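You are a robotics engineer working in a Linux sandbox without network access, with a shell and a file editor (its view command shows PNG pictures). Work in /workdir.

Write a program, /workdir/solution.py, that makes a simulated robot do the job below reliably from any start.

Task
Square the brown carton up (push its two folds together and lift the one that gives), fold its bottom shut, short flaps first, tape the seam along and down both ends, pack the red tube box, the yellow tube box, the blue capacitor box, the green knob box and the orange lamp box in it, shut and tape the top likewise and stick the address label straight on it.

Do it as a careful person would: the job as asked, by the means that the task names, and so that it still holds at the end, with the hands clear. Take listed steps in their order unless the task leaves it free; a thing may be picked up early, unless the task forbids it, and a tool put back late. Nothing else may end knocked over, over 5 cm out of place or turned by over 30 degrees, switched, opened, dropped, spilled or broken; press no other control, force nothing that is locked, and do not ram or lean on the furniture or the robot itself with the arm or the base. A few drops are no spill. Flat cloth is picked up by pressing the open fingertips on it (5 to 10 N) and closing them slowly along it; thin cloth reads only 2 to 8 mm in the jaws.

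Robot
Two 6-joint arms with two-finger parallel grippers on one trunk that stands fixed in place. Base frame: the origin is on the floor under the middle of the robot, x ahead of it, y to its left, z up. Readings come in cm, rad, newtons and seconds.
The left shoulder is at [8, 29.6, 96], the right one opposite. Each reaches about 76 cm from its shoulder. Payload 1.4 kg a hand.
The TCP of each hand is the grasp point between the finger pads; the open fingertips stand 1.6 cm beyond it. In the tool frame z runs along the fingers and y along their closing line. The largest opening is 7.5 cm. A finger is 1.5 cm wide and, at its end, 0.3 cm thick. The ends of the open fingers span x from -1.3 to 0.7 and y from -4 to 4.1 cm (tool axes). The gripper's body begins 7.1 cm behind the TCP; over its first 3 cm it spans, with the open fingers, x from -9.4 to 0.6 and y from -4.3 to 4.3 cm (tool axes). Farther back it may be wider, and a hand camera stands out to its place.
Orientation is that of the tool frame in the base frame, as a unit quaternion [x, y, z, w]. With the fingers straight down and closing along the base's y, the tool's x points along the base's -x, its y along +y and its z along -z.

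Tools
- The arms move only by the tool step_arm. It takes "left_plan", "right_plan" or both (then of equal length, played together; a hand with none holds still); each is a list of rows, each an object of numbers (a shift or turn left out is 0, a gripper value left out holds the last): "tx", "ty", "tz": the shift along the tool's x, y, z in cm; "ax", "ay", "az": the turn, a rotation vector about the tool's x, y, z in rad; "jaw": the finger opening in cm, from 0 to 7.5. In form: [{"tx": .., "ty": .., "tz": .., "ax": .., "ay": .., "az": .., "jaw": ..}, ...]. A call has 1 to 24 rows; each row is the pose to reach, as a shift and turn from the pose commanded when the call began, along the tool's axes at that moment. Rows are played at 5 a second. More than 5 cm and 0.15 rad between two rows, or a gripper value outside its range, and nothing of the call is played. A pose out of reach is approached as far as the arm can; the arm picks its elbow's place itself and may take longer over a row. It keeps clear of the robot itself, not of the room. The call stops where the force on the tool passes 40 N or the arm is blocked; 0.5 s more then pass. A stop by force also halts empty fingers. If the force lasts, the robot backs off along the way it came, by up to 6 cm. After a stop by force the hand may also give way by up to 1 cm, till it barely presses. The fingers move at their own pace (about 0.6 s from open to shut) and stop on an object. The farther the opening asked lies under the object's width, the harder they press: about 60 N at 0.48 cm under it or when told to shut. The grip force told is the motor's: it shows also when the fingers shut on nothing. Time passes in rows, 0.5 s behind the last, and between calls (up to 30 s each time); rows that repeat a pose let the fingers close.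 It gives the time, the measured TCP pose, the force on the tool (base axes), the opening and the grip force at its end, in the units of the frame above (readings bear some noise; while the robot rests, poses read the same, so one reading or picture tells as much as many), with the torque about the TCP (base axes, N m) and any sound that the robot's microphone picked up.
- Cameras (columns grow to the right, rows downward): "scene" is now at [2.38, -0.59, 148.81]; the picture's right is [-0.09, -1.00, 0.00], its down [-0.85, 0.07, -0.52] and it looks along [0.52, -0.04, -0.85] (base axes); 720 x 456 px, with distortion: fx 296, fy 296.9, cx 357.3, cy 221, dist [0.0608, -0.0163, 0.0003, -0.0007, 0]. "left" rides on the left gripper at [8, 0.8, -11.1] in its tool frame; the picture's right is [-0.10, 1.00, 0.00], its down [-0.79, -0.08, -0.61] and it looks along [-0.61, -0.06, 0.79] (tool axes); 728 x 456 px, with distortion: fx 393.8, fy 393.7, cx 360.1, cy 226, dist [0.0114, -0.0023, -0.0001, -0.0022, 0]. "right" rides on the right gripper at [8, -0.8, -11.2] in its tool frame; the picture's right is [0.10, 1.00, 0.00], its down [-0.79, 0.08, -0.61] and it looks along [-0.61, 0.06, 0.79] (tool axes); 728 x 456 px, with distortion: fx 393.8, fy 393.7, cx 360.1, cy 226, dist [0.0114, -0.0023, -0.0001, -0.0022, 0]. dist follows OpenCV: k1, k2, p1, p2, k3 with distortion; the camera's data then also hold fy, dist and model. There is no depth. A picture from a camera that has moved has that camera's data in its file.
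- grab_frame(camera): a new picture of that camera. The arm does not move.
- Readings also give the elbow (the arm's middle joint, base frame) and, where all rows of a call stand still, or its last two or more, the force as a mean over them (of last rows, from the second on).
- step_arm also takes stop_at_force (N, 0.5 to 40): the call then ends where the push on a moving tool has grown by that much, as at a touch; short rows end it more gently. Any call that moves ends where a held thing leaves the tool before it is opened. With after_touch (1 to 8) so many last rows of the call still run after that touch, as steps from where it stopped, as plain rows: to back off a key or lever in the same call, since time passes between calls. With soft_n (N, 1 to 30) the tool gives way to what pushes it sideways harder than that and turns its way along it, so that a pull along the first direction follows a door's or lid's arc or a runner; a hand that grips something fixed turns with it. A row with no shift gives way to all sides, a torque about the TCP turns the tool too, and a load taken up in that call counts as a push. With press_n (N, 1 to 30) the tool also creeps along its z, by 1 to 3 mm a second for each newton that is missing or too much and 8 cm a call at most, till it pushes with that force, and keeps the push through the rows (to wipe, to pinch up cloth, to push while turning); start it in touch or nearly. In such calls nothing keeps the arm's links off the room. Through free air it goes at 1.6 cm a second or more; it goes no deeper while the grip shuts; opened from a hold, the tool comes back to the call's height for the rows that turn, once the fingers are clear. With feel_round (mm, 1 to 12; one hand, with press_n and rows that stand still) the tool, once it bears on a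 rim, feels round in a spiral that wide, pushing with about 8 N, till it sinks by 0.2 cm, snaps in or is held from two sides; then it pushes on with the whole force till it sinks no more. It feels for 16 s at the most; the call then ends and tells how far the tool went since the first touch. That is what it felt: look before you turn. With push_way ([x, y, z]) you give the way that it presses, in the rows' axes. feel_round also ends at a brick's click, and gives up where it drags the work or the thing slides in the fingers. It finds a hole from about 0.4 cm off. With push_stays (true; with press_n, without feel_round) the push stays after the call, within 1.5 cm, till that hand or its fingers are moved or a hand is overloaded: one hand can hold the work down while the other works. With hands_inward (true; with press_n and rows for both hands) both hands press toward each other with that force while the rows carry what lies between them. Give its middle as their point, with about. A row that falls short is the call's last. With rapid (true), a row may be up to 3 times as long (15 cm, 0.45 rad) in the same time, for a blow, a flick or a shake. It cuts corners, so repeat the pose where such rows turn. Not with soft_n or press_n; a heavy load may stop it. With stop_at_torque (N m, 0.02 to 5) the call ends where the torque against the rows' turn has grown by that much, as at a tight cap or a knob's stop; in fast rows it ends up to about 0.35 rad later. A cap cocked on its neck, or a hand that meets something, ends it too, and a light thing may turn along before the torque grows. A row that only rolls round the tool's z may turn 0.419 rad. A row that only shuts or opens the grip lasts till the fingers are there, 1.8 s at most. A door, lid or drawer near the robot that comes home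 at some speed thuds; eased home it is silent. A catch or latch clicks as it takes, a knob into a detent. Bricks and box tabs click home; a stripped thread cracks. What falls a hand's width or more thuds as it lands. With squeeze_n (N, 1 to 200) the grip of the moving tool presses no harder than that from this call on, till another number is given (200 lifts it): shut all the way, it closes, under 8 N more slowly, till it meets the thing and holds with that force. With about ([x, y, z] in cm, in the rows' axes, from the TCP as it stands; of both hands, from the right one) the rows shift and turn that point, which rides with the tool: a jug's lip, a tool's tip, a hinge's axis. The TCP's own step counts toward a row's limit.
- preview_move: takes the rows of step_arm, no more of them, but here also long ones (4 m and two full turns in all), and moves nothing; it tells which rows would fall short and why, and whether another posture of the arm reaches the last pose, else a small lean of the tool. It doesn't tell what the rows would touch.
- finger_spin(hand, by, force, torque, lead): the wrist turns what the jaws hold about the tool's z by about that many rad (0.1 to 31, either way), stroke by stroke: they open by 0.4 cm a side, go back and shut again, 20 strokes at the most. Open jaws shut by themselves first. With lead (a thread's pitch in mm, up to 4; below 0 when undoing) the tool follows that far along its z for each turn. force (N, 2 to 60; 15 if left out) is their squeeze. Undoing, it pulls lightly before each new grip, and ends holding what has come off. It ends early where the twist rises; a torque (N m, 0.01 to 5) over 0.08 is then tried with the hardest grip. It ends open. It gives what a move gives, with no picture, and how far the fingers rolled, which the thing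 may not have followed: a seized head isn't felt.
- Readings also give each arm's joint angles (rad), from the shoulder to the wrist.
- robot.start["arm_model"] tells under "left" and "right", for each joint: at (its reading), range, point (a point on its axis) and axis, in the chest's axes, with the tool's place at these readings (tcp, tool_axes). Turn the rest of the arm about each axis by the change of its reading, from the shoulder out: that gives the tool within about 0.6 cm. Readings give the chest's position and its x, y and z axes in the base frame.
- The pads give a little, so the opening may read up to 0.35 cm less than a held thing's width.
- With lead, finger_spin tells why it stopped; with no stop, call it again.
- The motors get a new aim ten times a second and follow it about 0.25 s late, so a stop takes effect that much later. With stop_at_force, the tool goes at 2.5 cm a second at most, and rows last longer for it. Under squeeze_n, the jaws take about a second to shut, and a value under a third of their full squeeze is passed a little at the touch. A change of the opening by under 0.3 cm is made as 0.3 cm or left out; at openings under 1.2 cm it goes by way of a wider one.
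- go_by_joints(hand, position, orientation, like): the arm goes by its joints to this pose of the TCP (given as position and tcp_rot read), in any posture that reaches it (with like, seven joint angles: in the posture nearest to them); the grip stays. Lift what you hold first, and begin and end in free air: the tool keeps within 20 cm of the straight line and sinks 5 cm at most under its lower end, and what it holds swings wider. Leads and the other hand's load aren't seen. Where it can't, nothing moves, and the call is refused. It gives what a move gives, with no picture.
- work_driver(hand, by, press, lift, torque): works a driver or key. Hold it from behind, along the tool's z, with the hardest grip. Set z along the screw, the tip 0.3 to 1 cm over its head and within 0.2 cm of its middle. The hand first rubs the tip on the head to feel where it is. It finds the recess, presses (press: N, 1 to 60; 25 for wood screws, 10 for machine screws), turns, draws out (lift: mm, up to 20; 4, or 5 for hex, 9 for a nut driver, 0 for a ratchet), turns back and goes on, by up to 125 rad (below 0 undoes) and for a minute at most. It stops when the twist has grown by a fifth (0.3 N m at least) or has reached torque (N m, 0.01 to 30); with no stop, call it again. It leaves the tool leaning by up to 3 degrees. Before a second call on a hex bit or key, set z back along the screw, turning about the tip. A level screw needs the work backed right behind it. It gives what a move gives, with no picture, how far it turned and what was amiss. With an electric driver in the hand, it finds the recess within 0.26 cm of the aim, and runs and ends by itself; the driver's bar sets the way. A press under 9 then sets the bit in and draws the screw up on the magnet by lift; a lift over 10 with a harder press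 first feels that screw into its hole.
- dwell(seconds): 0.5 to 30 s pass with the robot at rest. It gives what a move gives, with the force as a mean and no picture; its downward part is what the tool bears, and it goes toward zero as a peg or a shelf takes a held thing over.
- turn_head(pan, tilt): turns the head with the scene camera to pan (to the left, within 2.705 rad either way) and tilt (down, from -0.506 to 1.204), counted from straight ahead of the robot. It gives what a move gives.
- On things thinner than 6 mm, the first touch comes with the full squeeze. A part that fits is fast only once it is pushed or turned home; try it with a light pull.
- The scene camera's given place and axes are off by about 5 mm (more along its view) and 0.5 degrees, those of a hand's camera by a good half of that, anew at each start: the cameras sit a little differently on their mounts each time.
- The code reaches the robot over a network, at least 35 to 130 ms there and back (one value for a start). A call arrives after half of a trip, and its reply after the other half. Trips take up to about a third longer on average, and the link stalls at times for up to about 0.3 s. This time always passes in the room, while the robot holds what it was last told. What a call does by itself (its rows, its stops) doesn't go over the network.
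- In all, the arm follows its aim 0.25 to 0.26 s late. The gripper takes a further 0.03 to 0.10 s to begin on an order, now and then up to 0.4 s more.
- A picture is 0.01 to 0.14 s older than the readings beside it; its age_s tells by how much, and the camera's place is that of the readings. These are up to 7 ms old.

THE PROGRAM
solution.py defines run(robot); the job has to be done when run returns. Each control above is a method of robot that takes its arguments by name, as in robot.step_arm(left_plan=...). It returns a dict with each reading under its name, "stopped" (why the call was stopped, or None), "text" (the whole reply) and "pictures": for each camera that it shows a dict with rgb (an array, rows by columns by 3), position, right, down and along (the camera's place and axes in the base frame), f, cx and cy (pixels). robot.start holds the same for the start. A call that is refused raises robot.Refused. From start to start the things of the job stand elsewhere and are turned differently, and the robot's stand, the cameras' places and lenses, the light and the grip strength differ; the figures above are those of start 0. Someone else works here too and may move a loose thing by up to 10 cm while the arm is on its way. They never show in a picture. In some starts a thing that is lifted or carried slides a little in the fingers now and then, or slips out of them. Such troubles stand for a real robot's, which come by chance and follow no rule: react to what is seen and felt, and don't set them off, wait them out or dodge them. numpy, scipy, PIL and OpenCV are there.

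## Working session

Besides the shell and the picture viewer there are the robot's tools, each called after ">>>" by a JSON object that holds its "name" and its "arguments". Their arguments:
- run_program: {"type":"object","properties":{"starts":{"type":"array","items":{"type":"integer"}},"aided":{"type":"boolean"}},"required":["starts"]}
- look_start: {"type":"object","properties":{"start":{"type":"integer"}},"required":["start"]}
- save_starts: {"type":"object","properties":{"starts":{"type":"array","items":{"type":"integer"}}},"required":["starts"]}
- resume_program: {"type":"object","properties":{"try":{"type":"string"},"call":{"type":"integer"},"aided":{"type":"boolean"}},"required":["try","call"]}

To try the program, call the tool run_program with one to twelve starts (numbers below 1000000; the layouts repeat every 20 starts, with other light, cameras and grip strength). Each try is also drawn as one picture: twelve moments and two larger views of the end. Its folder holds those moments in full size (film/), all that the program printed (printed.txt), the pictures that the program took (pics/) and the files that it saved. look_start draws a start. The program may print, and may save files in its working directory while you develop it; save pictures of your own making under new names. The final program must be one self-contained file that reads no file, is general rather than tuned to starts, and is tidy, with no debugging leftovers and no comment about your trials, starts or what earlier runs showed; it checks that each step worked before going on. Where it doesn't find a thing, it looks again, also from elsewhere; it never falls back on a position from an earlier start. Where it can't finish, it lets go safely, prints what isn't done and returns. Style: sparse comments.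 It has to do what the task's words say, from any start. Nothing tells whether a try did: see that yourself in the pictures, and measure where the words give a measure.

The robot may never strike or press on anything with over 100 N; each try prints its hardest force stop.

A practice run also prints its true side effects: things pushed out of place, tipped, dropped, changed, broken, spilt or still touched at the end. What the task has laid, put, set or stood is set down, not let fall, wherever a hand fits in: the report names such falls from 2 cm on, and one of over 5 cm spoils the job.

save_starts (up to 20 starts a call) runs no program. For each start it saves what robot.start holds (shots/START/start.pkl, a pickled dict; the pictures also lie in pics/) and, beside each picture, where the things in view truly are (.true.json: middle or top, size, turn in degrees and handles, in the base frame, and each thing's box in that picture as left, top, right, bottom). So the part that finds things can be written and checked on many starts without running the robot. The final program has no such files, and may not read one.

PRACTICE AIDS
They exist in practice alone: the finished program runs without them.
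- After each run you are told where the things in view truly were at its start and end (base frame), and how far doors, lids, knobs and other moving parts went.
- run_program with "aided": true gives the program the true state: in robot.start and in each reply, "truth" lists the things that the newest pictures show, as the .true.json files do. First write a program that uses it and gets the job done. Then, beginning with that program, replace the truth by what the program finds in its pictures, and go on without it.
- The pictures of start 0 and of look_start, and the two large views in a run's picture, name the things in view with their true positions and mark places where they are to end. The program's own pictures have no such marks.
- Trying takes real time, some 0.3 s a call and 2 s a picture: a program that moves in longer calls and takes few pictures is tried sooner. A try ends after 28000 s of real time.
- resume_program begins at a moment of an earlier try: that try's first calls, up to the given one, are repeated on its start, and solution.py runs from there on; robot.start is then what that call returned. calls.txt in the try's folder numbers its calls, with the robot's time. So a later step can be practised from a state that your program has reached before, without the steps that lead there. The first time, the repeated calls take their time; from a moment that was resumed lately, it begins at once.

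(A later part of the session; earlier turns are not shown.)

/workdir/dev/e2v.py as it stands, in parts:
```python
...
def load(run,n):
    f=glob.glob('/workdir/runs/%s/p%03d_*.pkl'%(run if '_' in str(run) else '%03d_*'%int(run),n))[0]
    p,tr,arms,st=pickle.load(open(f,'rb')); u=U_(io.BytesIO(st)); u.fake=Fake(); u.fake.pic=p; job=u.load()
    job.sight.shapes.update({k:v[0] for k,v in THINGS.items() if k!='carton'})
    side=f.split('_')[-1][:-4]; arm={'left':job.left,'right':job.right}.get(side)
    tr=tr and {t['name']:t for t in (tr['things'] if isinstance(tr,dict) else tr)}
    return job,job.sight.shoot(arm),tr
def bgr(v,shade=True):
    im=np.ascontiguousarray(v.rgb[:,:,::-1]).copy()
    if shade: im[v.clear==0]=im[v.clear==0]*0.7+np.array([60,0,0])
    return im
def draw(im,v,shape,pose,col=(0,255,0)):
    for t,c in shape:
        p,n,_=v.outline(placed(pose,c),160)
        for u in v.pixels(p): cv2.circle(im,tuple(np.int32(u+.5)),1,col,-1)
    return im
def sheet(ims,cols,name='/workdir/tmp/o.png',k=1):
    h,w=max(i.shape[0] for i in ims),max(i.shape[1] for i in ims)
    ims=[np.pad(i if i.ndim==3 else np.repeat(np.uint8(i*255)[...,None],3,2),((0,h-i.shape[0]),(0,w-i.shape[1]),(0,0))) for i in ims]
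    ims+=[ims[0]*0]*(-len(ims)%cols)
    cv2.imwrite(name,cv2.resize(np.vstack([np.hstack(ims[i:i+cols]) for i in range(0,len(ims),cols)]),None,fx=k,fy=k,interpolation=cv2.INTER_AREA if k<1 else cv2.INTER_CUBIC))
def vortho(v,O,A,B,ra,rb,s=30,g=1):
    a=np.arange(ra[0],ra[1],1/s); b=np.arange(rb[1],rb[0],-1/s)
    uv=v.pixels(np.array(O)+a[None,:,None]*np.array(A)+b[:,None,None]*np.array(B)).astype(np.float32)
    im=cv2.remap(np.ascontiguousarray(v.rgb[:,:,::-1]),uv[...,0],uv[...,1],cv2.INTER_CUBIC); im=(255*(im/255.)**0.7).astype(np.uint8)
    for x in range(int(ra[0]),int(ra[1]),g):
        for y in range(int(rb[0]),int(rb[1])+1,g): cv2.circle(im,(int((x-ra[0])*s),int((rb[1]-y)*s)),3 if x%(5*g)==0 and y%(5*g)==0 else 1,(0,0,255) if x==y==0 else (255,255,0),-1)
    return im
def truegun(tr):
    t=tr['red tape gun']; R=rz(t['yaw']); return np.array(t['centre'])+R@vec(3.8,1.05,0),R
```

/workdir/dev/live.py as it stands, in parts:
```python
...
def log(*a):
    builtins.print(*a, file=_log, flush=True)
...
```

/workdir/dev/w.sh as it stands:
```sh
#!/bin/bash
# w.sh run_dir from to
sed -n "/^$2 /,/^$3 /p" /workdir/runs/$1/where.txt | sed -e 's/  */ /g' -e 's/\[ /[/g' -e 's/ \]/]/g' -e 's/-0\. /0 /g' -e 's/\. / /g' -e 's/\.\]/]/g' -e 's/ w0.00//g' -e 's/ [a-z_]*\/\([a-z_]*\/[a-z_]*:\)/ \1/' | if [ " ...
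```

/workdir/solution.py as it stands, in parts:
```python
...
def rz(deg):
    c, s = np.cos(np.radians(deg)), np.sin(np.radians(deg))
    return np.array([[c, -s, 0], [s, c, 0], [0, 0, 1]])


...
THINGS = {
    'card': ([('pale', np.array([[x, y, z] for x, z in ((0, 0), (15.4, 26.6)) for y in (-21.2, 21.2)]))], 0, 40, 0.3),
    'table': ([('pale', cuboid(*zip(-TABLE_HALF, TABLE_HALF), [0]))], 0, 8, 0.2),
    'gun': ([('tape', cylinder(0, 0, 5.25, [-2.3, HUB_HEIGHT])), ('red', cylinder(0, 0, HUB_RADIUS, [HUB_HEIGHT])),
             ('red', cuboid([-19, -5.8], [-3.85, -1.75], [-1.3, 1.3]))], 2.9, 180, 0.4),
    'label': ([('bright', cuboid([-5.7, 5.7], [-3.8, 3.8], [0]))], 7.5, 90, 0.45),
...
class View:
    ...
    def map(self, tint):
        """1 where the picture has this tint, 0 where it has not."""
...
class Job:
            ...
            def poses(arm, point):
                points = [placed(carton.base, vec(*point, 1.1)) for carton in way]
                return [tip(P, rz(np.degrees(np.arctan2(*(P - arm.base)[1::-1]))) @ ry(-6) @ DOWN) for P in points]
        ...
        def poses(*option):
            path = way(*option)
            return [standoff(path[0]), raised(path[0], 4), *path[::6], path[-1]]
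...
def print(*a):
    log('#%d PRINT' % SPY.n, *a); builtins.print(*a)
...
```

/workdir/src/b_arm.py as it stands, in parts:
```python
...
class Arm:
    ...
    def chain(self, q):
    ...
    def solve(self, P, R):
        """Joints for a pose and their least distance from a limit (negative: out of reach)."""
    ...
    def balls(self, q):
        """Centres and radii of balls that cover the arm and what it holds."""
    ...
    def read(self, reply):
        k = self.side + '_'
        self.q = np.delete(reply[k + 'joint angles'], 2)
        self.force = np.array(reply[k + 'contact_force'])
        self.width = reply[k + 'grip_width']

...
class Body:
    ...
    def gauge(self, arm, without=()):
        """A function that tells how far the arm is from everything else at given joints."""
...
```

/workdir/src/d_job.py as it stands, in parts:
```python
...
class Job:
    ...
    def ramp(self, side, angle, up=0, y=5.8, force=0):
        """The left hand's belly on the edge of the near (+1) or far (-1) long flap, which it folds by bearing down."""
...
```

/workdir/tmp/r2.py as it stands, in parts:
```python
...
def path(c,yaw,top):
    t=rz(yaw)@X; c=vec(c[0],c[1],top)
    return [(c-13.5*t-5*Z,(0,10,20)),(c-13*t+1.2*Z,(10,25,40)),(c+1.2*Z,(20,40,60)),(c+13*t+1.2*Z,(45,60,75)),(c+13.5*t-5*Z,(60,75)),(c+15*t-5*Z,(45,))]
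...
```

```bash
cd /workdir; cat > tmp/g2.py <<'E'
exec(open('dev/e2v.py').read())
ims=[]
for s,n in [(18,430),(0,465)]:
    job,v,tr=load('074_start%d'%s,n); ims.append(bgr(v,False))
job,v,tr=load('074_start3',48); P,R=truegun(tr)
ims.append(vortho(v,P+2.4*Z,R[:,0],R[:,1],(-10,14),(-9,6),s=30))
job,v,tr=load('074_start18',420); ims.append(bgr(v,False))
sheet(ims,2)
E
python3 tmp/g2.py
```

```text
(no output)
```

View /workdir/tmp/o.png

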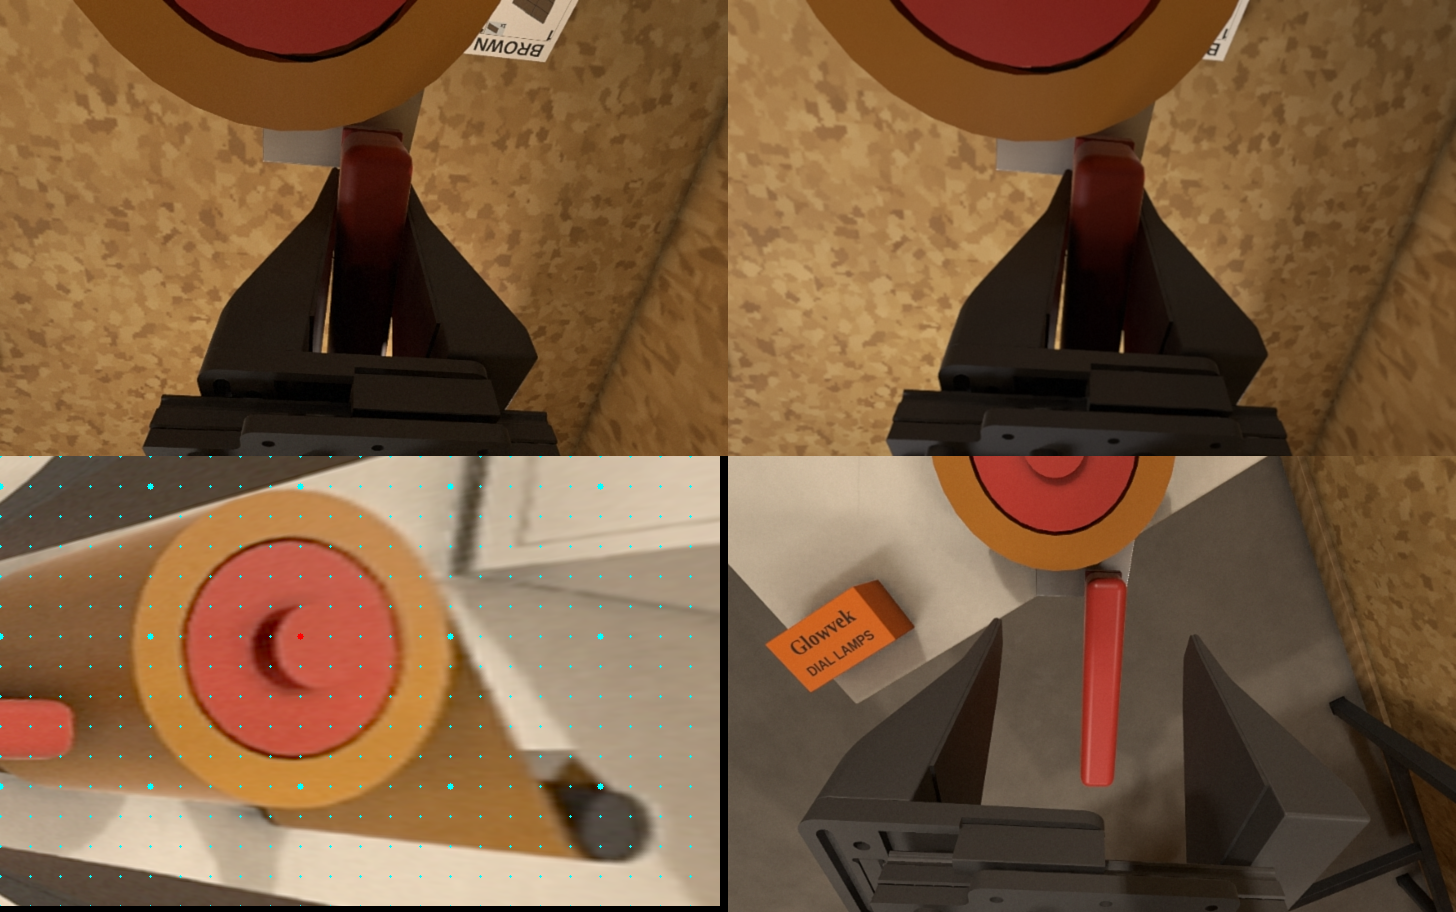

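```bash
cd /workdir; cp solution.py tmp/sol074.py; sed -n '1553,1563p' solution.py; dev/w.sh 074_start3 740 749 R; echo; tail -22 runs/074_start8/log.txt | cut -c1-200; echo; grep -n STOP runs/074_start8/log.txt | head -3 | cut -c1-60
```

```text
        body.travel(arm, raised(compose(gun, self.grip), 8))
        self.check_gun()
        pose = compose(gun, self.grip)
        body.move(arm, raised(pose, 1.5), speed=1.2)
        body.settle(arm)
        body.move(arm, pose, speed=0.5)
        self.drop_cargo(arm)
        body.move(arm, pose)
        body.jaws({arm: 4.6})
        body.shift(arm, 8 * Z)
        self.note('gun', gun)
740 1963 strip/lay_gun:1553 R [54.5 -51 83.4] e[0 -0.4 0.4] f[-13 10 -5] w2.18
741 1963 gun_grip/shoot:712 R [54.5 -51 83.4] e[0 -0.4 0.4] f[-13 10 -5] w2.18
742 1965 strip/lay_gun:1556 R [54.5 -51 77] e[0 -0.4 0.4] f[1 1 -0] w2.18
743 1966 strip/lay_gun:1557 R [54.4 -50.8 76.3] e[0 -0.1 -0.2] f[0 1 -2] w2.18
744 1966 strip/lay_gun:1557 R [54.4 -50.3 76.4] e[0 0.4 -0.2] f[3 -3 -6] w2.18
745 1968 strip/lay_gun:1558 R [54.9 -50.2 76.1] e[0.4 0.5 1.1] f[-1 -1 2] w2.18
746 1968 strip/lay_gun:1560 R [54.8 -50.3 76] e[0.3 0.4 0.9] f[-6 5 5] w2.18
747 1970 strip/lay_gun:1561 R [54.6 -50.3 75.4] e[0.1 0.4 0.4] f[0 -1 2] w4.58
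748 1971 seal/recover:867 R [53.7 -51.1 83] e[-0.1 0.3 -0.3] f[0 2 -4] w4.58
749 1972 recover/rest:857 R [53.7 -51.2 83.3] e[-0.1 0.2 -0] f[0 1 -4] w4.58

#244   carton inverted 4 [35.7 -0.4  4.9] moved [ 0.  0. -0.] 0.72 err [-0.1  0.1  0.9] z 92.1 tilt 90 bbf=0 bw=96 fbf=0 lbf=0 lw=84 rbf=0 rw=84
#244 t=567 seal
#244 t=567 bend_short_flaps
#258   carton inverted 2 [36.4 -0.4  3.3] moved [ 0.7 -0.1 -1.7] 0.63 err [ 0.3  0.1 -0.7] z 92.1 tilt 90 bbf=-2 bw=92 fbf=-2 lbf=74 lw=88 rbf=73 rw=88
#258   carton inverted 4 [35.9 -0.3  5.5] moved [0.2 0.1 0.5] 0.62 err [-0.2  0.2  1.5] z 92.1 tilt 90 bbf=-2 bw=92 fbf=-2 lbf=74 lw=88 rbf=73 rw=88
#258   carton inverted 2 [36.4 -0.4  3.3] moved [0.  0.  0.1] 0.63 err [ 0.3  0.1 -0.7] z 92.1 tilt 90 bbf=-2 bw=92 fbf=-2 lbf=74 lw=88 rbf=73 rw=88
#258 t=621 shut
#258 t=621 slide
#270   carton inverted 2 [36.1 -3.5 21.6] moved [-0.9 -0.5  2.6] 0.70 err [ 0.5 -0.1 -1.4] z 92.1 tilt 90 bbf=-1 bw=93 fbf=-2 lbf=74 lw=87 rbf=73
#295 STOP seal/shut:1497 stopped in row 3 (left hand): the arm was blocked; the commanded pose is now the measured one | [ 0.5 -2.5  0.8] [-0.3  0.3  2.1]
#295 PRINT Trying again: stopped in row 3 (left hand): the arm was blocked; the commanded pose is now the measured one
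#295 t=724 recover
#300 t=738 shut
#323 STOP seal/shut:1497 stopped in row 3 (left hand): the arm was blocked; the commanded pose is now the measured one | [ 0.6 -3.7  0.8] [ 0.3 -0.6  2.2]
#323 PRINT Trying again: stopped in row 3 (left hand): the arm was blocked; the commanded pose is now the measured one
#323 t=794 recover
#328 t=810 shut
#349 STOP seal/shut:1497 stopped in row 3 (left hand): the arm was blocked; the commanded pose is now the measured one | [ 0.5 -2.8  0. ] [-0.7 -0.3  1.7]
#349 PRINT Stopped: stopped in row 3 (left hand): the arm was blocked; the commanded pose is now the measured one
script:1818 | seal:1632 | shut:1497
#350 pic scene bbf=89 btf=0 fbf=-1 ftf=2 lbf=90 ltf=0 lw=88 rbf=90
END #350 t=864 real 931

38:#295 STOP seal/shut:1497 stopped in row 3 (left hand): th
42:#323 STOP seal/shut:1497 stopped in row 3 (left hand): th
46:#349 STOP seal/shut:1497 stopped in row 3 (left hand): th
```

```bash
cd /workdir; sed -n '/#63 /,/turn_bottom_up/p' runs/074_start0/log.txt | cut -c1-150; sed -n '/stick_label/,$p' runs/074_start0/log.txt | cut -c1-150
```

```text
#841 t=2154 stick_label
#842   carton upright 0 [40.5 -0.5 18.3] moved [0. 0. 0.] 0.86  ltf=90 rtf=90
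#846   label left [ 70.3  20.8 -22.8] 0.54 err [ 4.  -1.9  0.   0.2] tilt 0
#848   label left [ 71.   20.2 -22.4] 0.42 err [ 4.7 -2.5  0.   0.6] tilt 0
#848 t=2167 search label
#854   label left [ 71.3  20.1 -22.5] 0.58 err [ 5.  -2.6  0.   0.5] tilt 0
#856   label left [ 71.   20.4 -21.8] 0.39 err [ 4.7 -2.3  0.   1.2] tilt 0
#856 t=2187 search label
#862   label left [ 71.4  20.1 -23.2] 0.52 err [ 5.1 -2.6  0.  -0.2] tilt 0
#862 PRINT Stopped: the label is not where it seemed to be
script:1818 | stick_label:1645 | reach_for:992
#863 pic scene btf=90 bw=92 ftf=90 ltf=90 lw=88 rtf=90
END #863 t=2205 real 2536
```

```bash
cd /workdir; sed -n '1,/turn_bottom_up/p' runs/074_start0/log.txt | cut -c1-130; sed -n 1497p solution.py; dev/w.sh 074_start8 291 297 L; cat > tmp/g3.py <<'E'
exec(open('dev/e2v.py').read())
ims=[]
for s,n in [(0,846),(0,854),(3,832)]:
    job,v,tr=load('074_start%d'%s,n); im=bgr(v,True); t=tr['address label']
    draw(im,v,THINGS['label'][0],(np.array(t['centre']),rz(t['yaw']+90)))
    draw(im,v,THINGS['label'][0],job.poses['label'],(0,0,255)); print(job.poses['label'][0], t['centre'], v.camera.white)
    ims.append(im)
    if n==846: ims.append(v.map('bright'))
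sheet(ims,2)
E
python3 tmp/g3.py
```

```text
#44 t=116 park_gun
#48   gun right [ 57.  -41.8   9.4] 0.64 err [ 0.  -0.2  0.  -0.6] tilt 0
#62 t=157 square_up
#62 t=157 put_aside yellow
#70   yellow left [ 38.2  37.5 -89.3] 1.00 err [-0.1  0.4  0.   0.7] tilt 0
#85 t=203 put_aside orange
#92   orange right [ 32.9 -35.6 -92.8] 0.97 err [ 0.  -0.6  0.   1.2] tilt 0
#106 t=241 put_aside green
#111   green left [52.7 28.7  9.2] 1.00 err [ 0.5 -0.1  0.   0.2] tilt 0
#116 PRINT Trying again: the fingers missed the green box
#116 t=263 recover
#118 t=269 put_aside green
#121   green left [48.7 24.3 11.7] 0.81 err [0.5 0.  0.  0.7] tilt 0
#123   green left [48.7 24.2 11.7] 0.98 err [ 0.5 -0.1  0.   0.7] tilt 0
#138 t=300 put_aside red
#142   red left [ 39.   17.4 -83.4] 0.76 err [ 0.1 -0.5  0.   0.6] tilt 0
#158   carton flat 2 [46.8 -2.4 24.1] moved [ 0.   0.2 -0.6] 0.82 err [0.1 0.1 0.1] z 74.2 tilt 0 
#158 t=336 stroke 8
#176   carton flat 2 [37.6  0.4  4. ] moved [-0.4  0.4  4. ] 0.87 err [0.  0.1 0. ] z 74.2 tilt 0 
#177   carton flat 2 [37.6  0.4  4. ] moved [0. 0. 0.] 0.86 err [0.  0.1 0. ] z 74.2 tilt 0 
#177 t=386 stroke 8
#192   carton flat 2 [38.9 -0.3 -3. ] moved [ 0.9 -0.3 -3. ] 0.86 err [ 0.1  0.  -0. ] z 74.2 tilt 0 
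#193   carton flat 2 [38.9 -0.3 -3. ] moved [0. 0. 0.] 0.86 err [ 0.1  0.  -0. ] z 74.2 tilt 0 
#193 t=416 stroke 8
#208   carton flat 2 [37.4  0.5  4.7] moved [-0.6  0.5  4.7] 0.86 err [0.1 0.1 0.7] z 74.2 tilt 0 
#209   carton flat 2 [37.4  0.5  4.7] moved [0. 0. 0.] 0.86 err [0.1 0.1 0.7] z 74.2 tilt 0 
#209 t=448 stroke 8
#223   carton flat 2 [38.8 -0.1 -3.1] moved [ 0.8 -0.1 -3.1] 0.87 err [ 0.1  0.1 -0.1] z 74.2 tilt 0 
#223 PRINT Trying again: the flat carton does not slide
#223 t=478 recover
#224   carton flat 2 [38.7 -0.2 -2.9] moved [-0.1 -0.1  0.1] 0.86 err [0.  0.  0.1] z 74.2 tilt 0 
#224 t=478 put_aside blue
#224 t=478 draw_out blue
#228   blue left [66.5  2.5 16.2] 0.65 err [ 0.1 -1.2  0.  -0.8] tilt 0
#228 t=489 stroke 5
#237 t=504 search blue
#245   blue left [61.7  8.9 16.5] 0.95 err [ 0.7 -0.1  0.  -0.5] tilt 0
#261 t=556 push_folds 1.0 18
#285   carton flat 79 [39.7 -3.3 -3.8] moved [ 1.  -3.2 -0.9] 0.78 err [ 0.1 -0.2  0.2] z 74.2 tilt 0 bbf=0 btf=0 bw=104 lbf=0 lw=
#285 t=631 turn_bottom_up
        body.move(left, self.ramp(1, 0, 3)[0], self.ramp(1, 0, 0.3)[0], speed=1.2)
291 711 seal/shut:1495 L [37.6 3 97.2] e[0.6 0 1.3] f[0 1 -3]
292 713 seal/shut:1495 L [33.6 12.5 98.9] e[0.3 -0.1 1] f[2 -2 1]
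293 719 seal/shut:1496 L [28.5 10.6 100.8] e[8.9 3.5 -2] f[1 1 -4]
294 722 seal/shut:1496 L [20.6 7.7 102.8] e[1 0.5 -0] f[11 7 -3]
295 724 seal/shut:1497 L [20.8 6.9 102.8] e[-2.5 9.3 0] f[0 -2 1]
296 725 seal/recover:867 L [20 8.6 110.7] e[0.1 0 0.1] f[-3 -2 -4]
297 726 seal/recover:867 L [19.7 8.8 110.3] e[-0.1 0.2 -0.3] f[-3 -1 -5]
[66.24 22.64 81.5 ] [66.3, 22.7, 81.5] [199.5 185.  159. ]
[66.24 22.64 81.5 ] [66.3, 22.7, 81.5] [199.5 185.  159. ]
[65.47 25.53 81.5 ] [65.6, 25.6, 81.5] [171. 163. 142.]
```

View /workdir/tmp/o.png

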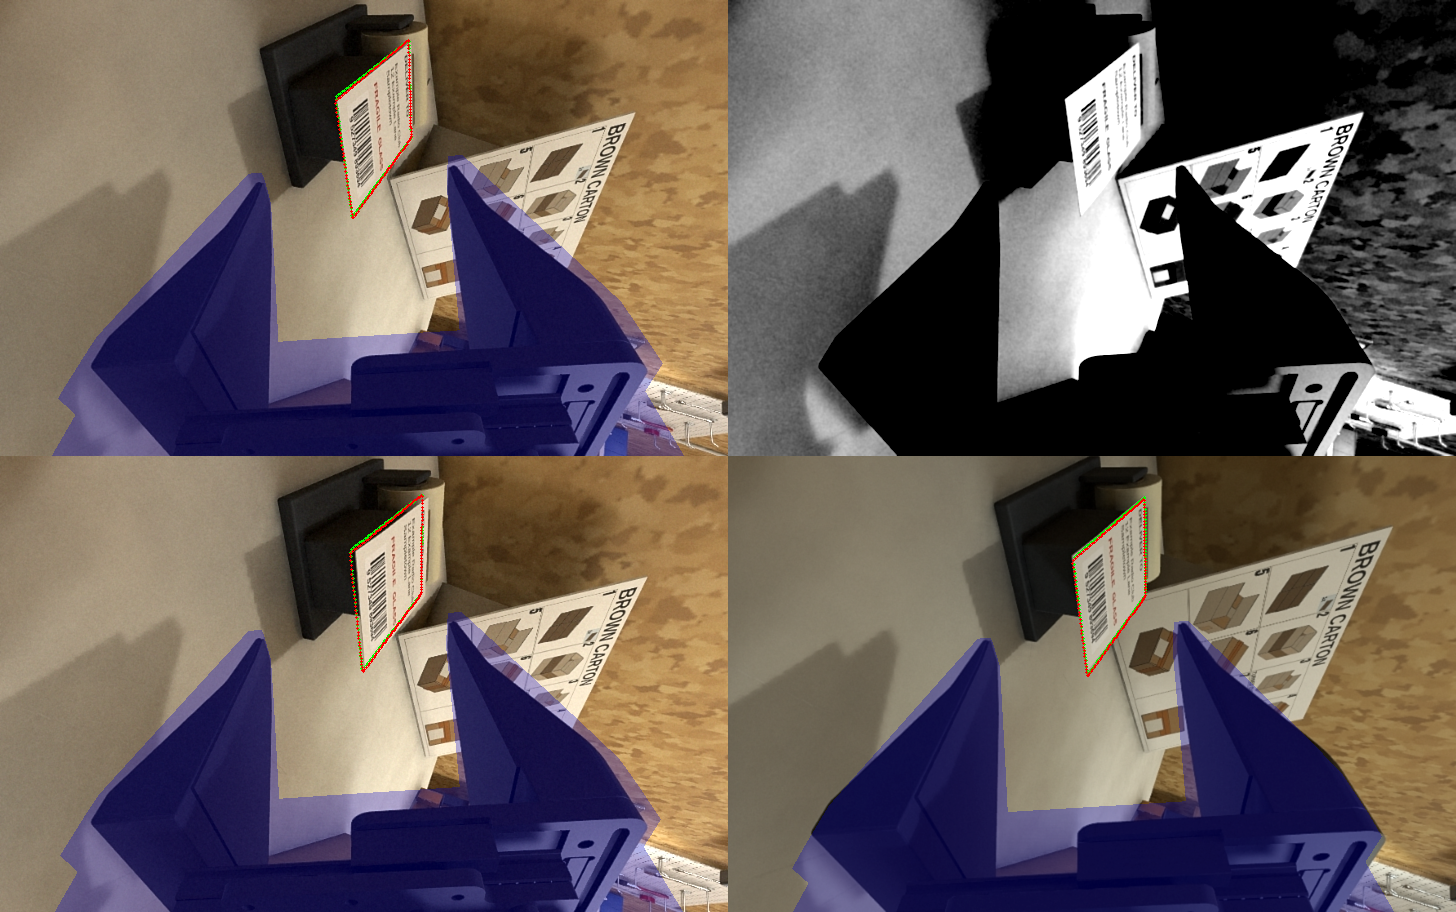

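```bash
cd /workdir; cat > tmp/g4.py <<'E'
exec(open('dev/e2v.py').read())
for s,n in [(8,270),(8,350),(15,None),(3,228)]:
    if n is None:
        import re
        L=open('runs/074_start15/log.txt').read().split('\n'); k=[i for i,l in enumerate(L) if l.endswith(' shut')][0]; print(L[k:k+4]); n=int(L[k+2].split()[0][1:])
    job,v,tr=load('074_start%d'%s,n); L=job.left
    print(s,n,job.carton, np.degrees(L.offset), 'now', L.q)
    if n==350:
        print('balls',L.balls(L.q)[0][-11:]); print(L.chain(L.q)[2])
    for a in [(1,0,3,16),(1,0,3,10),(1,0,3),(1,0,0.3),(1,20),(1,50)]:
        q,r=L.solve(*job.ramp(*a)[0]); print('  ',a,q,'%.2f'%r, L.chain(q)[2][3], '%.1f'%job.body.gauge(L,['carton'])(q))
E
python3 tmp/g4.py; python3 - <<'E'
import pickle
d=pickle.load(open('/workdir/shots/8/start.pkl','rb')) if __import__('os').path.exists('/workdir/shots/8/start.pkl') else None
print([ (j['range']) for j in d['arm_model']['left']['joints']] if d else None)
E
```

```text
8 270 Carton(stance='inverted', x=np.float64(37.0), y=np.float64(-3.0), yaw=np.float64(19.0), flaps=2, angle=2) [-0.23  0.15  0.28 -1.42 -2.34  0.85] now [ 0.   -0.62  1.9   0.6   1.57  0.01]
   (1, 0, 3, 16) [ 0.57 -0.57  2.23  0.85  1.24  1.1 ] 0.68 [ 16.75  23.05 122.01] 2.8
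   (1, 0, 3, 10) [ 0.74 -0.37  2.14  0.71  1.34  1.24] 0.82 [ 18.96  18.13 121.82] 4.3
   (1, 0, 3) [ 0.82 -0.23  2.04  0.65  1.39  1.3 ] 0.76 [ 20.52  14.47 121.76] 6.6
   (1, 0, 0.3) [ 0.82 -0.22  2.14  0.54  1.39  1.3 ] 0.76 [ 20.53  14.46 119.06] 6.7
   (1, 20) [ 0.71 -0.2   2.2   0.41  1.3   1.24] 0.82 [ 22.3   15.99 117.26] 7.3
   (1, 50) [ 0.56 -0.16  2.41 -0.02  1.12  1.21] 0.64 [ 23.44  19.06 111.29] 8.3
8 350 Carton(stance='inverted', x=np.float64(36.08654796497033), y=np.float64(-3.527894911670422), yaw=np.float64(21.562854037160378), flaps=2, angle=2) [-0.23  0.15  0.28 -1.42 -2.34  0.85] now [ 0.68 -0.59  2.25  0.82  1.36  1.26]
balls [[ -4.49  38.62 118.39]
 [ -4.61  38.72 124.44]
 [ -0.68  35.6  123.97]
 [  3.25  32.47 123.5 ]
 [  7.19  29.35 123.02]
 [ 11.12  26.23 122.55]
 [ 15.06  23.1  122.08]
 [ 18.7   20.21 121.1 ]
 [ 18.69  20.22 116.34]
 [ 20.52  18.77 118.23]
 [ 22.34  17.32 120.11]]
[[  6.    30.    96.  ]
 [  7.56  28.75  96.  ]
 [ -3.96  37.97 117.89]
 [ 15.5   22.39 121.77]
 [ 19.05  19.56 115.95]
 [ 19.05  19.56 115.95]]
   (1, 0, 3, 16) [ 0.71 -0.61  2.26  0.82  1.34  1.25] 0.71 [ 14.91  22.4  121.79] 0.8
   (1, 0, 3, 10) [ 0.84 -0.39  2.15  0.69  1.43  1.35] 0.71 [ 17.45  17.34 121.7 ] 3.4
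   (1, 0, 3) [ 0.89 -0.24  2.05  0.63  1.47  1.39] 0.67 [ 19.17  13.64 121.68] 6.2
   (1, 0, 0.3) [ 0.89 -0.23  2.15  0.52  1.47  1.39] 0.67 [ 19.18  13.62 118.97] 6.3
   (1, 20) [ 0.78 -0.23  2.22  0.39  1.38  1.32] 0.74 [ 20.81  15.3  117.14] 6.7
   (1, 50) [ 0.63 -0.2   2.45 -0.05  1.21  1.29] 0.60 [ 21.77  18.53 111.09] 7.5
['#243 t=604 shut', '#243 t=604 slide', '#255   carton inverted 2 [34.1 -6.  18.1] moved [-2.9 -1.  -0.9] 0.76 err [-0.6  0.6  0.1] z 92.1 tilt 90 bbf=0 bw=88 fbf=0 lbf=71 lw=92 rbf=73', '#255 t=644 slide']
15 255 Carton(stance='inverted', x=np.float64(37.0), y=np.float64(-5.0), yaw=np.float64(19.0), flaps=2, angle=2) [-0.33  0.2  -0.23  0.71 -1.53  6.38] now [ 0.   -0.62  1.9   0.6   1.59  0.01]
   (1, 0, 3, 16) [ 0.7  -0.55  2.22  0.79  1.3   1.11] 0.75 [ 16.01  21.59 122.13] 1.8
   (1, 0, 3, 10) [ 0.83 -0.35  2.11  0.66  1.38  1.22] 0.84 [ 18.26  16.49 122.01] 4.4
   (1, 0, 3) [ 0.9  -0.2   2.    0.61  1.42  1.26] 0.80 [ 19.8   12.75 121.98] 7.1
   (1, 0, 0.3) [ 0.9  -0.19  2.11  0.5   1.42  1.26] 0.80 [ 19.8   12.75 119.28] 7.2
   (1, 20) [ 0.79 -0.18  2.17  0.37  1.34  1.2 ] 0.86 [ 21.53  14.35 117.46] 7.6
   (1, 50) [ 0.64 -0.16  2.4  -0.06  1.17  1.17] 0.65 [ 22.62  17.55 111.45] 8.3
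3 228 Carton(stance='inverted', x=np.float64(39.5), y=np.float64(-3.0), yaw=np.float64(19.0), flaps=2, angle=2) [ 0.03  0.06  0.05  2.16  0.81 -1.85] now [-0.01 -0.62  1.9   0.6   1.57  0.01]
   (1, 0, 3, 16) [ 0.48 -0.54  2.19  0.84  1.13  1.07] 0.70 [ 17.87  23.83 122.67] 11.7
   (1, 0, 3, 10) [ 0.66 -0.36  2.11  0.69  1.24  1.23] 0.83 [ 19.98  19.04 122.42] 10.6
   (1, 0, 3) [ 0.75 -0.23  2.01  0.62  1.29  1.3 ] 0.76 [ 21.53  15.46 122.33] 11.5
   (1, 0, 0.3) [ 0.75 -0.22  2.12  0.51  1.29  1.3 ] 0.76 [ 21.54  15.45 119.63] 11.5
   (1, 20) [ 0.64 -0.2   2.17  0.39  1.2   1.24] 0.82 [ 23.33  16.97 117.86] 13.9
   (1, 50) [ 0.5  -0.16  2.38 -0.03  1.01  1.22] 0.67 [ 24.46  20.   111.94] 15.9Traceback (most recent call last):
  File "<stdin>", line 3, in <module>
KeyError: 'joints'
```

```bash
cd /workdir; ls runs/074_start8/film; python3 - <<'E'
import cv2,numpy as np,glob
f=sorted(glob.glob('runs/074_start8/pics/*scene.png'))[-1]; print(f)
cv2.imwrite('tmp/o.png',cv2.resize(cv2.imread(f),None,fx=1.6,fy=1.6,interpolation=cv2.INTER_CUBIC))
E
```

```text
00_0s.png
01_39s.png
02_82s.png
03_149s.png
04_215s.png
05_285s.png
06_354s.png
07_460s.png
08_606s.png
09_693s.png
10_815s.png
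11_864s.png
runs/074_start8/pics/393_scene.png
```

View /workdir/tmp/o.png

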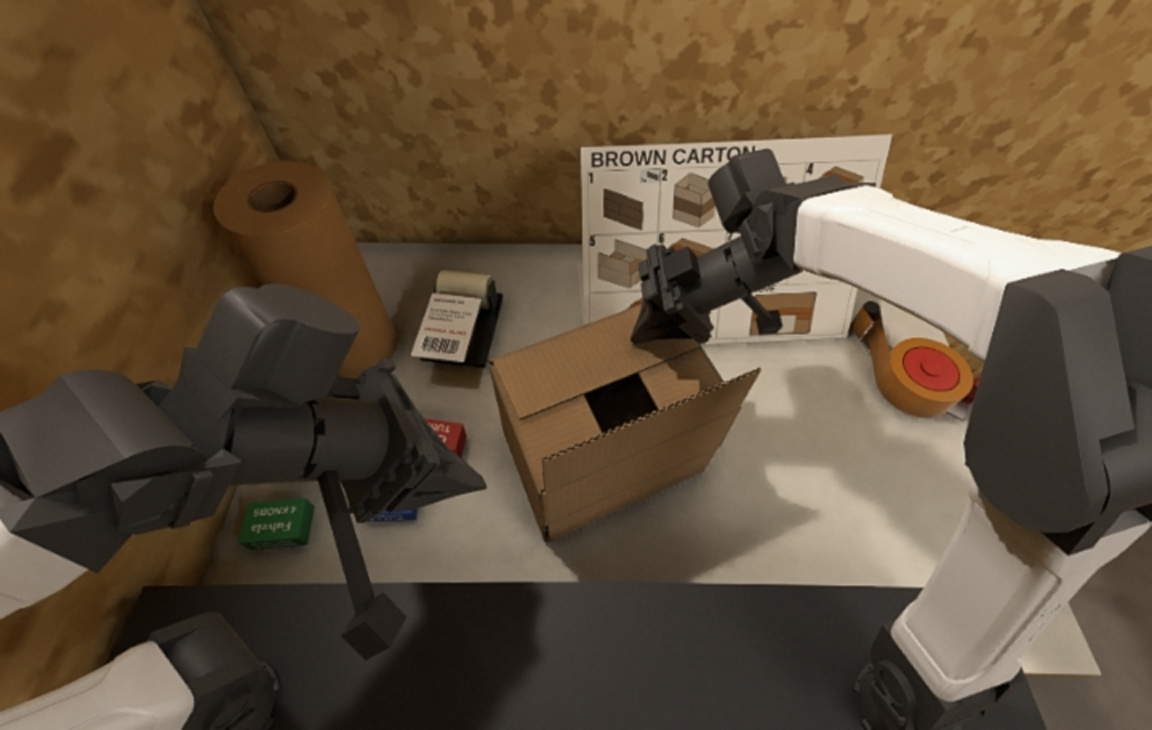

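```bash
cd /workdir; for s in 11 8 15 18; do echo "== $s"; sed -n '1,/ strip/p' runs/074_start$s/log.txt | grep -E 'carton flat|PRINT|STOP|push_folds|draw_out|inverted|slide|left \[|right \[' | cut -c1-112 | awk '!(/left|right/ && $0 ~ / (0\.9|1\.0)[0-9] err/)' | uniq -w 24; done
```

```text
== 11
#49   gun right [ 56.5 -36.5  10. ] 0.72 err [-0.4  0.1  0.  -0. ] tilt 0
#93   orange right [ 44.4 -36.2  75.7] 0.83 err [-0.1  0.3  0.  -0.3] tilt 0
#149   carton flat 2 [43.8  4.3  2.1] moved [ 0.1  0.2 -0.7] 0.83 err [-0.3  0.4  1.1] z 74.2 tilt 0 rbf=-0
#166   carton flat 2 [37.5  0.  -0. ] moved [-0.5  0.  -0. ] 0.81 err [-0.4  0.3  1. ] z 74.2 tilt 0 bbf=0 btf=0
#167   carton flat 2 [37.5  0.  -0.3] moved [ 0.   0.  -0.3] 0.83 err [-0.4  0.3  0.7] z 74.2 tilt 0 bbf=0 btf=0
#167 t=376 push_folds 1.0 18
#191   carton flat 83 [39.3 -5.6 -2. ] moved [ 1.8 -5.6 -1.7] 0.68 err [ 0.2  0.4 -1. ] z 74.2 tilt 0 bbf=0 btf=
#191   carton flat 87 [39.1 -6.3 -0.5] moved [ 1.6 -6.3 -0.2] 0.69 err [ 0.  -0.3  0.5] z 74.2 tilt 0 bbf=0 btf=
#191 t=450 tumble inverted 4 90
#206   carton inverted 4 [41.2 -0.1 -0.1] moved [ 0.2 -0.1 -0.1] 0.80 err [-0.   0.3 -0.1] z 92.1 tilt 90 bbf=0 
#221   carton inverted 2 [41.  -0.1  0.1] moved [-0.2 -0.   0.2] 0.68 err [0.  0.3 0.1] z 92.1 tilt 90 bbf=0 bw=
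#221   carton inverted 4 [41.  -0.1 -0.1] moved [-0.2  0.   0. ] 0.59 err [ 0.   0.3 -0.1] z 92.1 tilt 90 bbf=0 
#221   carton inverted 2 [41.  -0.1 -0. ] moved [ 0.   0.  -0.1] 0.68 err [ 0.   0.3 -0. ] z 92.1 tilt 90 bbf=0 
#221 t=566 slide
#233   carton inverted 2 [39.6 -2.7 21.1] moved [0.1 0.3 2.1] 0.64 err [0.1 0.4 0.1] z 92.1 tilt 90 bbf=0 bw=92 
#265   carton inverted 0 [39.5 -2.8 20.7] moved [-0.1 -0.  -0.4] 0.64 err [ 0.2  0.3 -0.3] z 92.1 tilt 90 bbf=90
== 8
#51   gun right [ 36.3 -47.    9.2] 0.68 err [-0.7 -0.3  0.  -0.8] tilt 0
#128   carton flat 2 [27.5 -4.7 -5.8] moved [0. 0. 0.] 0.57 err [-0.2  0.   0.2] z 74.2 tilt 0 btf=0 bw=178 rtf=
#144   carton flat 2 [33. -1.  2.] moved [ 0.5 -0.   2. ] 0.67 err [-0.2  0.1  0. ] z 74.2 tilt 0 bw=178 rw=2
#145   carton flat 2 [33. -1.  2.] moved [0. 0. 0.] 0.68 err [-0.2  0.1  0. ] z 74.2 tilt 0 bw=178 rw=2
#145 t=322 draw_out red
#149   red left [ 19.1  22.8 -74.8] 0.38 err [-0.3  0.8  0.  -0.8] tilt 0
#204 t=433 push_folds 1.0 18
#229 t=510 tumble inverted 4 90
#244   carton inverted 4 [35.7 -0.4  4.9] moved [-0.3  0.6  4.9] 0.72 err [-0.1  0.1  0.9] z 92.1 tilt 90 bbf=0 
#258   carton inverted 2 [36.4 -0.4  3.3] moved [ 0.7 -0.1 -1.7] 0.63 err [ 0.3  0.1 -0.7] z 92.1 tilt 90 bbf=-2
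#258   carton inverted 4 [35.9 -0.3  5.5] moved [0.2 0.1 0.5] 0.62 err [-0.2  0.2  1.5] z 92.1 tilt 90 bbf=-2 bw
#258   carton inverted 2 [36.4 -0.4  3.3] moved [0.  0.  0.1] 0.63 err [ 0.3  0.1 -0.7] z 92.1 tilt 90 bbf=-2 bw
#258 t=621 slide
#270   carton inverted 2 [36.1 -3.5 21.6] moved [-0.9 -0.5  2.6] 0.70 err [ 0.5 -0.1 -1.4] z 92.1 tilt 90 bbf=-1
#295 STOP seal/shut:1497 stopped in row 3 (left hand): the arm was blocked; the commanded pose is now the measur
#295 PRINT Trying again: stopped in row 3 (left hand): the arm was blocked; the commanded pose is now the measur
#323 STOP seal/shut:1497 stopped in row 3 (left hand): the arm was blocked; the commanded pose is now the measur
#323 PRINT Trying again: stopped in row 3 (left hand): the arm was blocked; the commanded pose is now the measur
#349 STOP seal/shut:1497 stopped in row 3 (left hand): the arm was blocked; the commanded pose is now the measur
#349 PRINT Stopped: stopped in row 3 (left hand): the arm was blocked; the commanded pose is now the measured on
== 15
#51   gun right [ 41.7 -46.4  10.6] 0.62 err [-0.3  0.2  0.   0.6] tilt 0
#149   carton flat 2 [31.5 -5.7 -5.6] moved [-0.  -0.1  0. ] 0.62 err [-0.4  0.   0.4] z 74.2 tilt 0 btf=0 bw=17
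#166   carton flat 2 [32.6 -4.6  0.4] moved [0.1 0.4 0.4] 0.67 err [-0.3  0.1  0.4] z 74.2 tilt 0 btf=0 bw=178
#167   carton flat 2 [32.6 -4.6  0.4] moved [0. 0. 0.] 0.67 err [-0.3  0.1  0.4] z 74.2 tilt 0 bbf=0 btf=0 bw=17
#171   yellow left [ 24.   23.5 -16.6] 0.73 err [-0.4 -0.   0.   0.4] tilt 0
#186 t=410 push_folds 1.0 18
#212   carton flat 79 [33.5 -8.   2.4] moved [ 1.  -3.4  2. ] 0.77 err [-0.3 -0.1 -0.6] z 74.2 tilt 0 bbf=0 btf=
#212 t=488 tumble inverted 4 90
#228   carton inverted 4 [36.1 -4.9 -1.2] moved [ 0.1  0.1 -1.2] 0.84 err [-0.2  0.2 -0.2] z 92.1 tilt 90 bbf=0 
#243   carton inverted 2 [36.2 -4.9 -1.2] moved [0.1 0.1 0. ] 0.78 err [-0.1  0.2 -0.2] z 92.1 tilt 90 bbf=0 bw=
#243   carton inverted 4 [36.2 -5.  -1.6] moved [ 0.1 -0.1 -0.4] 0.66 err [-0.1  0.1 -0.6] z 92.1 tilt 90 bbf=0 
#243   carton inverted 2 [36.1 -4.8 -1. ] moved [-0.1  0.   0.2] 0.77 err [-0.2  0.3 -0. ] z 92.1 tilt 90 bbf=0 
#243 t=604 slide
#255   carton inverted 2 [34.1 -6.  18.1] moved [-2.9 -1.  -0.9] 0.76 err [-0.6  0.6  0.1] z 92.1 tilt 90 bbf=0 
#255 t=644 slide
#264   carton inverted 2 [34.9 -6.  16.3] moved [-3.5 -1.5 -3.2] 0.70 err [-0.3  0.3 -0.7] z 92.1 tilt 90 bbf=0 
#300   carton inverted 0 [34.7 -5.8 17.2] moved [-0.2  0.1  0.9] 0.72 err [-0.4  0.5  0.2] z 92.1 tilt 90 bbf=90
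== 18
#49   gun right [ 56.7 -41.7   9.7] 0.73 err [-0.3 -0.1  0.  -0.3] tilt 0
#128   red left [34.4 21.2 85.3] 0.85 err [-0.1  0.   0.   0.3] tilt 0
#144   carton flat 2 [49.   2.   0.6] moved [0. 0. 0.] 0.87 err [-0.3  0.3  0.6] z 74.2 tilt 0 
#162   carton flat 2 [37.7  0.4  1.1] moved [-0.3  0.4  1.1] 0.87 err [-0.5  0.3  1.1] z 74.2 tilt 0 
#163   carton flat 2 [37.7  0.3  1.1] moved [ 0.  -0.1  0. ] 0.87 err [-0.5  0.2  1.1] z 74.2 tilt 0 
#163 t=360 draw_out blue
#167   blue left [ 69.3   3.  -86.8] 0.53 err [ 0.1 -0.3  0.   1.2] tilt 0
#183   blue left [ 56.1   6.8 -88.6] 0.89 err [ 0.1 -0.1  0.  -1.6] tilt 0
#199 t=441 push_folds 1.0 18
#224   carton flat 79 [38.7 -3.1  1.9] moved [ 0.9 -3.3  0.9] 0.84 err [-0.1  0.2 -0.1] z 74.2 tilt 0 bbf=0 btf=
#224   carton flat 83 [38.6 -3.2  1.4] moved [ 0.9 -3.5  0.3] 0.67 err [-0.2  0.1 -0.6] z 74.2 tilt 0 bbf=0 btf=
#224 t=518 tumble inverted 4 90
#239   carton inverted 4 [41.   0.5  2.5] moved [0.  0.5 2.5] 0.83 err [-0.1  0.3  0.5] z 92.1 tilt 90 bbf=0 fbf
#254   carton inverted 2 [40.9  0.8  2.9] moved [-0.1  0.4  0.4] 0.73 err [-0.1  0.2  0.9] z 92.1 tilt 90 bbf=-1
#254   carton inverted 4 [40.9  1.   3.2] moved [-0.1  0.5  0.7] 0.65 err [-0.1  0.4  1.2] z 92.1 tilt 90 bbf=-1
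#254   carton inverted 2 [40.9  0.8  2.6] moved [ 0.  -0.1 -0.2] 0.76 err [-0.1  0.2  0.6] z 92.1 tilt 90 bbf=-1
#254 t=635 slide
#266   carton inverted 2 [38.9 -2.4 21. ] moved [-0.6  0.6  2. ] 0.62 err [-0.2  0.5 -1. ] z 92.1 tilt 90 bbf=-1
#298   carton inverted 0 [38.9 -2.5 21.3] moved [-0.  -0.1  0.3] 0.61 err [0.1 0.3 0.3] z 92.2 tilt 90 bbf=90 bw
```

```bash
cd /workdir; cat dev/dry2.py; cat dev/ed.py; cat src/e_run.py
```

```text
"""offline dry run of the whole job on layouts: python3 dev/dry2.py 0 8 ..."""
import os,sys,traceback,pickle,time,glob
src=''.join(open(f).read() for f in sorted(glob.glob('/workdir/src/[a-e]_*.py')))
open('/workdir/tmp/all.py','w').write(src); exec(compile(src,'/workdir/tmp/all.py','exec'))
np.set_printoptions(precision=1,suppress=True,linewidth=170)
LAY=pickle.load(open('/workdir/tmp/lay0.pkl','rb'))
FIX={8:((54,-23,3),(-20,-5)),15:((59,-24,1),(-15,-5)),12:(None,(-5,-5)),1:((64,-13,-3),(-10,-5))}
NM={'red':'red tube box','yellow':'yellow tube box','blue':'blue capacitor box','green':'green knob box','orange':'orange lamp box'}
SEEN=set()
def layout(s):
    card,sh,T=LAY[s]; c,h=FIX.get(s,(None,None))
    if c: card=vec(c[0],c[1],74),rz(c[2])
    if h: sh=vec(*h,0)
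    P={'card':card,'table':(vec(63.2,-2.3,74)+sh,rz(0)),'gun':(vec(57,-41.6,76.9)+sh,rz(10)),'paper':(vec(74,38.8,74)+sh,rz(0))}
    for k,n in {**NM,'label':'address label','carton':'brown carton'}.items(): P[k]=np.array(T[n]['centre']),rz(T[n]['yaw']+90)
    return P
SKIP=('drive','track','glide','move','shift','travel','joints','<listcomp>','<dictcomp>','<genexpr>','<lambda>','press','jaws','fold','roll','attempt','rest')
def where():
    st=[x for x in traceback.extract_stack() if x.filename.endswith('all.py') and x.name not in SKIP]
    return '%s/%s:%d'%(st[-2].name[:7] if len(st)>1 else '',st[-1].name,st[-1].lineno)
class Mock:
    Refused=RuntimeError
    def __getattr__(s,k): return lambda **kw:s.start
def one(s,verbose):
    P=layout(s); worst={}; near={}; rows=[0]; ev=[]
    robot=Mock(); robot.start=pickle.load(open(f'/workdir/shots/{s}/start.pkl','rb')); body=Body(robot); body.note=lambda r:r
    def drive(aims,jaws=None,**o):
        b=body; rows[0]+=max(map(len,aims.values())); b.heard+='rip'; f=where()
        for a,w in (jaws or {}).items():
            a.width=w
            if 'squeeze_n' in o: a.width=2.1 if 'take_gun' in f else BOXES[last[0]][1]-.1 if '/pick' in f else 0
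        for a,qs in aims.items():
            if np.abs(qs[-1]-a.aim).max()<1e-9 and not jaws: continue
            room=b.room; o_=b.left if a is b.right else b.right
            loaded=a.load is not None and np.any(a.load[0]); off=qs[-1]-a.goal
            pts=[q-off*(k/len(qs) if loaded else 0) for k,q in enumerate(qs)][::2]+[a.goal] if not loaded else [a.goal]
            pts=TRUE.pop(a,pts)
            for name in [k for k in room if k not in('carton','far','low') and not (k==last[0] and f.split('/')[1][:5] in('reach','pick:','take_','strok','stick'))]+['arm']:
                b.room={name:room[name]} if name!='arm' else {'far':(np.ones(3)*999,np.eye(3),np.ones(3))}
                if name!='arm': o_.balls=lambda q:(np.full((1,3),999.),np.ones(1))
                c=b.gauge(a); o_.__dict__.pop('balls',None)
                d=c(a.goal) if name=='arm' and len(aims)>1 else min(map(c,pts))
                if d<(0.5 if name!='table' else -3 if len(a.held) else -0.6):
                    k=(f,a.side[0],name); near[k]=min(d,near.get(k,9))
            b.room=room
        for a in aims: a.q=a.goal.copy(); a.aim=aims[a][-1]
    TRUE={}
    def track(frames,*a,**k):
        for arm in frames[0]: TRUE[arm]=[arm.solve(*fr[arm][0])[0] for fr in frames[::2]+frames[-1:]]
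        Body.track(body,frames,*a,**k); TRUE.clear()
    body.drive=drive; body.track=track; body.wait=body.settle=lambda *a,**k:None
    for arm in body.arms:
        def joints(P,R,arm=arm):
            q,room=arm.solve(P,R)
            if room<0.04:
                k=(arm.side[0],where()); j=np.argmin(np.minimum(q-LIMITS[:,0],LIMITS[:,1]-q))+1
                if k not in worst or room<worst[k][0]: worst[k]=(room,j,P.round())
            return Arm.joints(arm,P,R)
        arm.joints=joints
    sight=Sight(body); last=[None]
    class V:
        def fit(s,shape,pose,*a): return pose,1
        def taped(s,*a): return np.ones(3,bool)
    def spot(name,views,reach=None): sight.poses.setdefault(name,P[name]); last[0]=name; return True
    sight.shoot=lambda arm=None:V(); sight.calibrate=lambda:[]; sight.spot=spot; sight.measure=lambda n,v,r:(sight.poses[n],1)
    sight.flat_carton=lambda v:Carton('flat',*P['carton'][0][:2],heading(P['carton'][1])); sight.carton=lambda v,g,*a:(g,1); sight.gun_grip=lambda a,g:g
    job=Job(body,sight); t0=time.time()
    def stroke(ways,force):
        Job.stroke(job,ways,force)
        if len(ways)==1:
            way=list(ways.values())[0]; n=min(job.unpacked,key=lambda n:np.linalg.norm((job.poses[n][0]-way[0][0])[:2])); job.poses[n]=(job.poses[n][0]+way[-1][0]-way[0][0],job.poses[n][1]); last[0]=n
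    job.stroke=stroke
    def look():
        if job.carton.stance=='lying' and not moved: moved.append(1); job.place(replace(job.carton,y=job.carton.y+4,x=job.carton.x+1))
        return Job.look(job)
    job.look=look; job.shows=lambda *a:False; moved=[]
    for n in ('put_aside','draw_out','lay_gun'):
        def w(*a,n=n):
            r=getattr(Job,n)(job,*a); k='gun' if n=='lay_gun' else a[0]; e='%s%s(%.0f,%.0f,%.0f)'%('DRAW ' if n=='draw_out' else '',k[:3],*job.poses[k][0][:2],heading(job.poses[k][1]))
            if e not in ev: ev.append(e)
        setattr(job,n,w)
    job.attempt=lambda f,*a,**k:f(*a); err=''
    try:
        for what,step in job.steps():
            step()
            if what.startswith('square'): ev.append('sq %.1f'%job.carton.x)
    except Exception as e: err=' | '.join('%s:%d'%(x.name,x.lineno) for x in traceback.extract_tb(e.__traceback__)[1:])+' '+repr(e)
    print('==',s,'bench',np.array(job.bench),' '.join(ev),'rows',rows[0],'%.0fs'%(time.time()-t0),err and 'ERR '+err)
    lim=0.5 if verbose else 0
    o=['IK %s %s %.0f q%d'%(*k,np.degrees(v[0]),v[1]) for k,v in worst.items() if verbose or v[0]<-0.03]+['%s %s %s %.1f'%(k[0],k[1],k[2],v) for k,v in near.items() if v<lim]
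    o=[x for x in o if x not in SEEN]; SEEN.update(o)
    if o: print('    '+'; '.join(o))
    return job
if __name__=='__main__':
    for s in sys.argv[1:]:
        if s!='-v': one(int(s),'-v' in sys.argv)
def sub(f,*pairs):
    f='/workdir/src/'+{'a':'a_geom','b':'b_arm','c':'c_sight','d':'d_job','e':'e_run'}[f]+'.py'; s=open(f).read()
    for p in pairs:
        if len(p)==3:
            a=s.index(p[0]); b=s.index(p[1],a); s=s[:a]+p[2]+s[b:]
        else:
            assert s.count(p[0])==1,(s.count(p[0]),p[0]); s=s.replace(*p)
    open(f,'w').write(s)


def run(robot):
    body = Body(robot)
    job = Job(body, Sight(body))
    todo = job.steps()
    while todo:
        try:
            todo[0][1]()
        except (Failed, robot.Refused) as trouble:
            print(f'Stopped: {trouble}. Not done: {", ".join(what for what, _ in todo)}.')
            return job.give_up()
        todo.pop(0)
    print('Done.')
```

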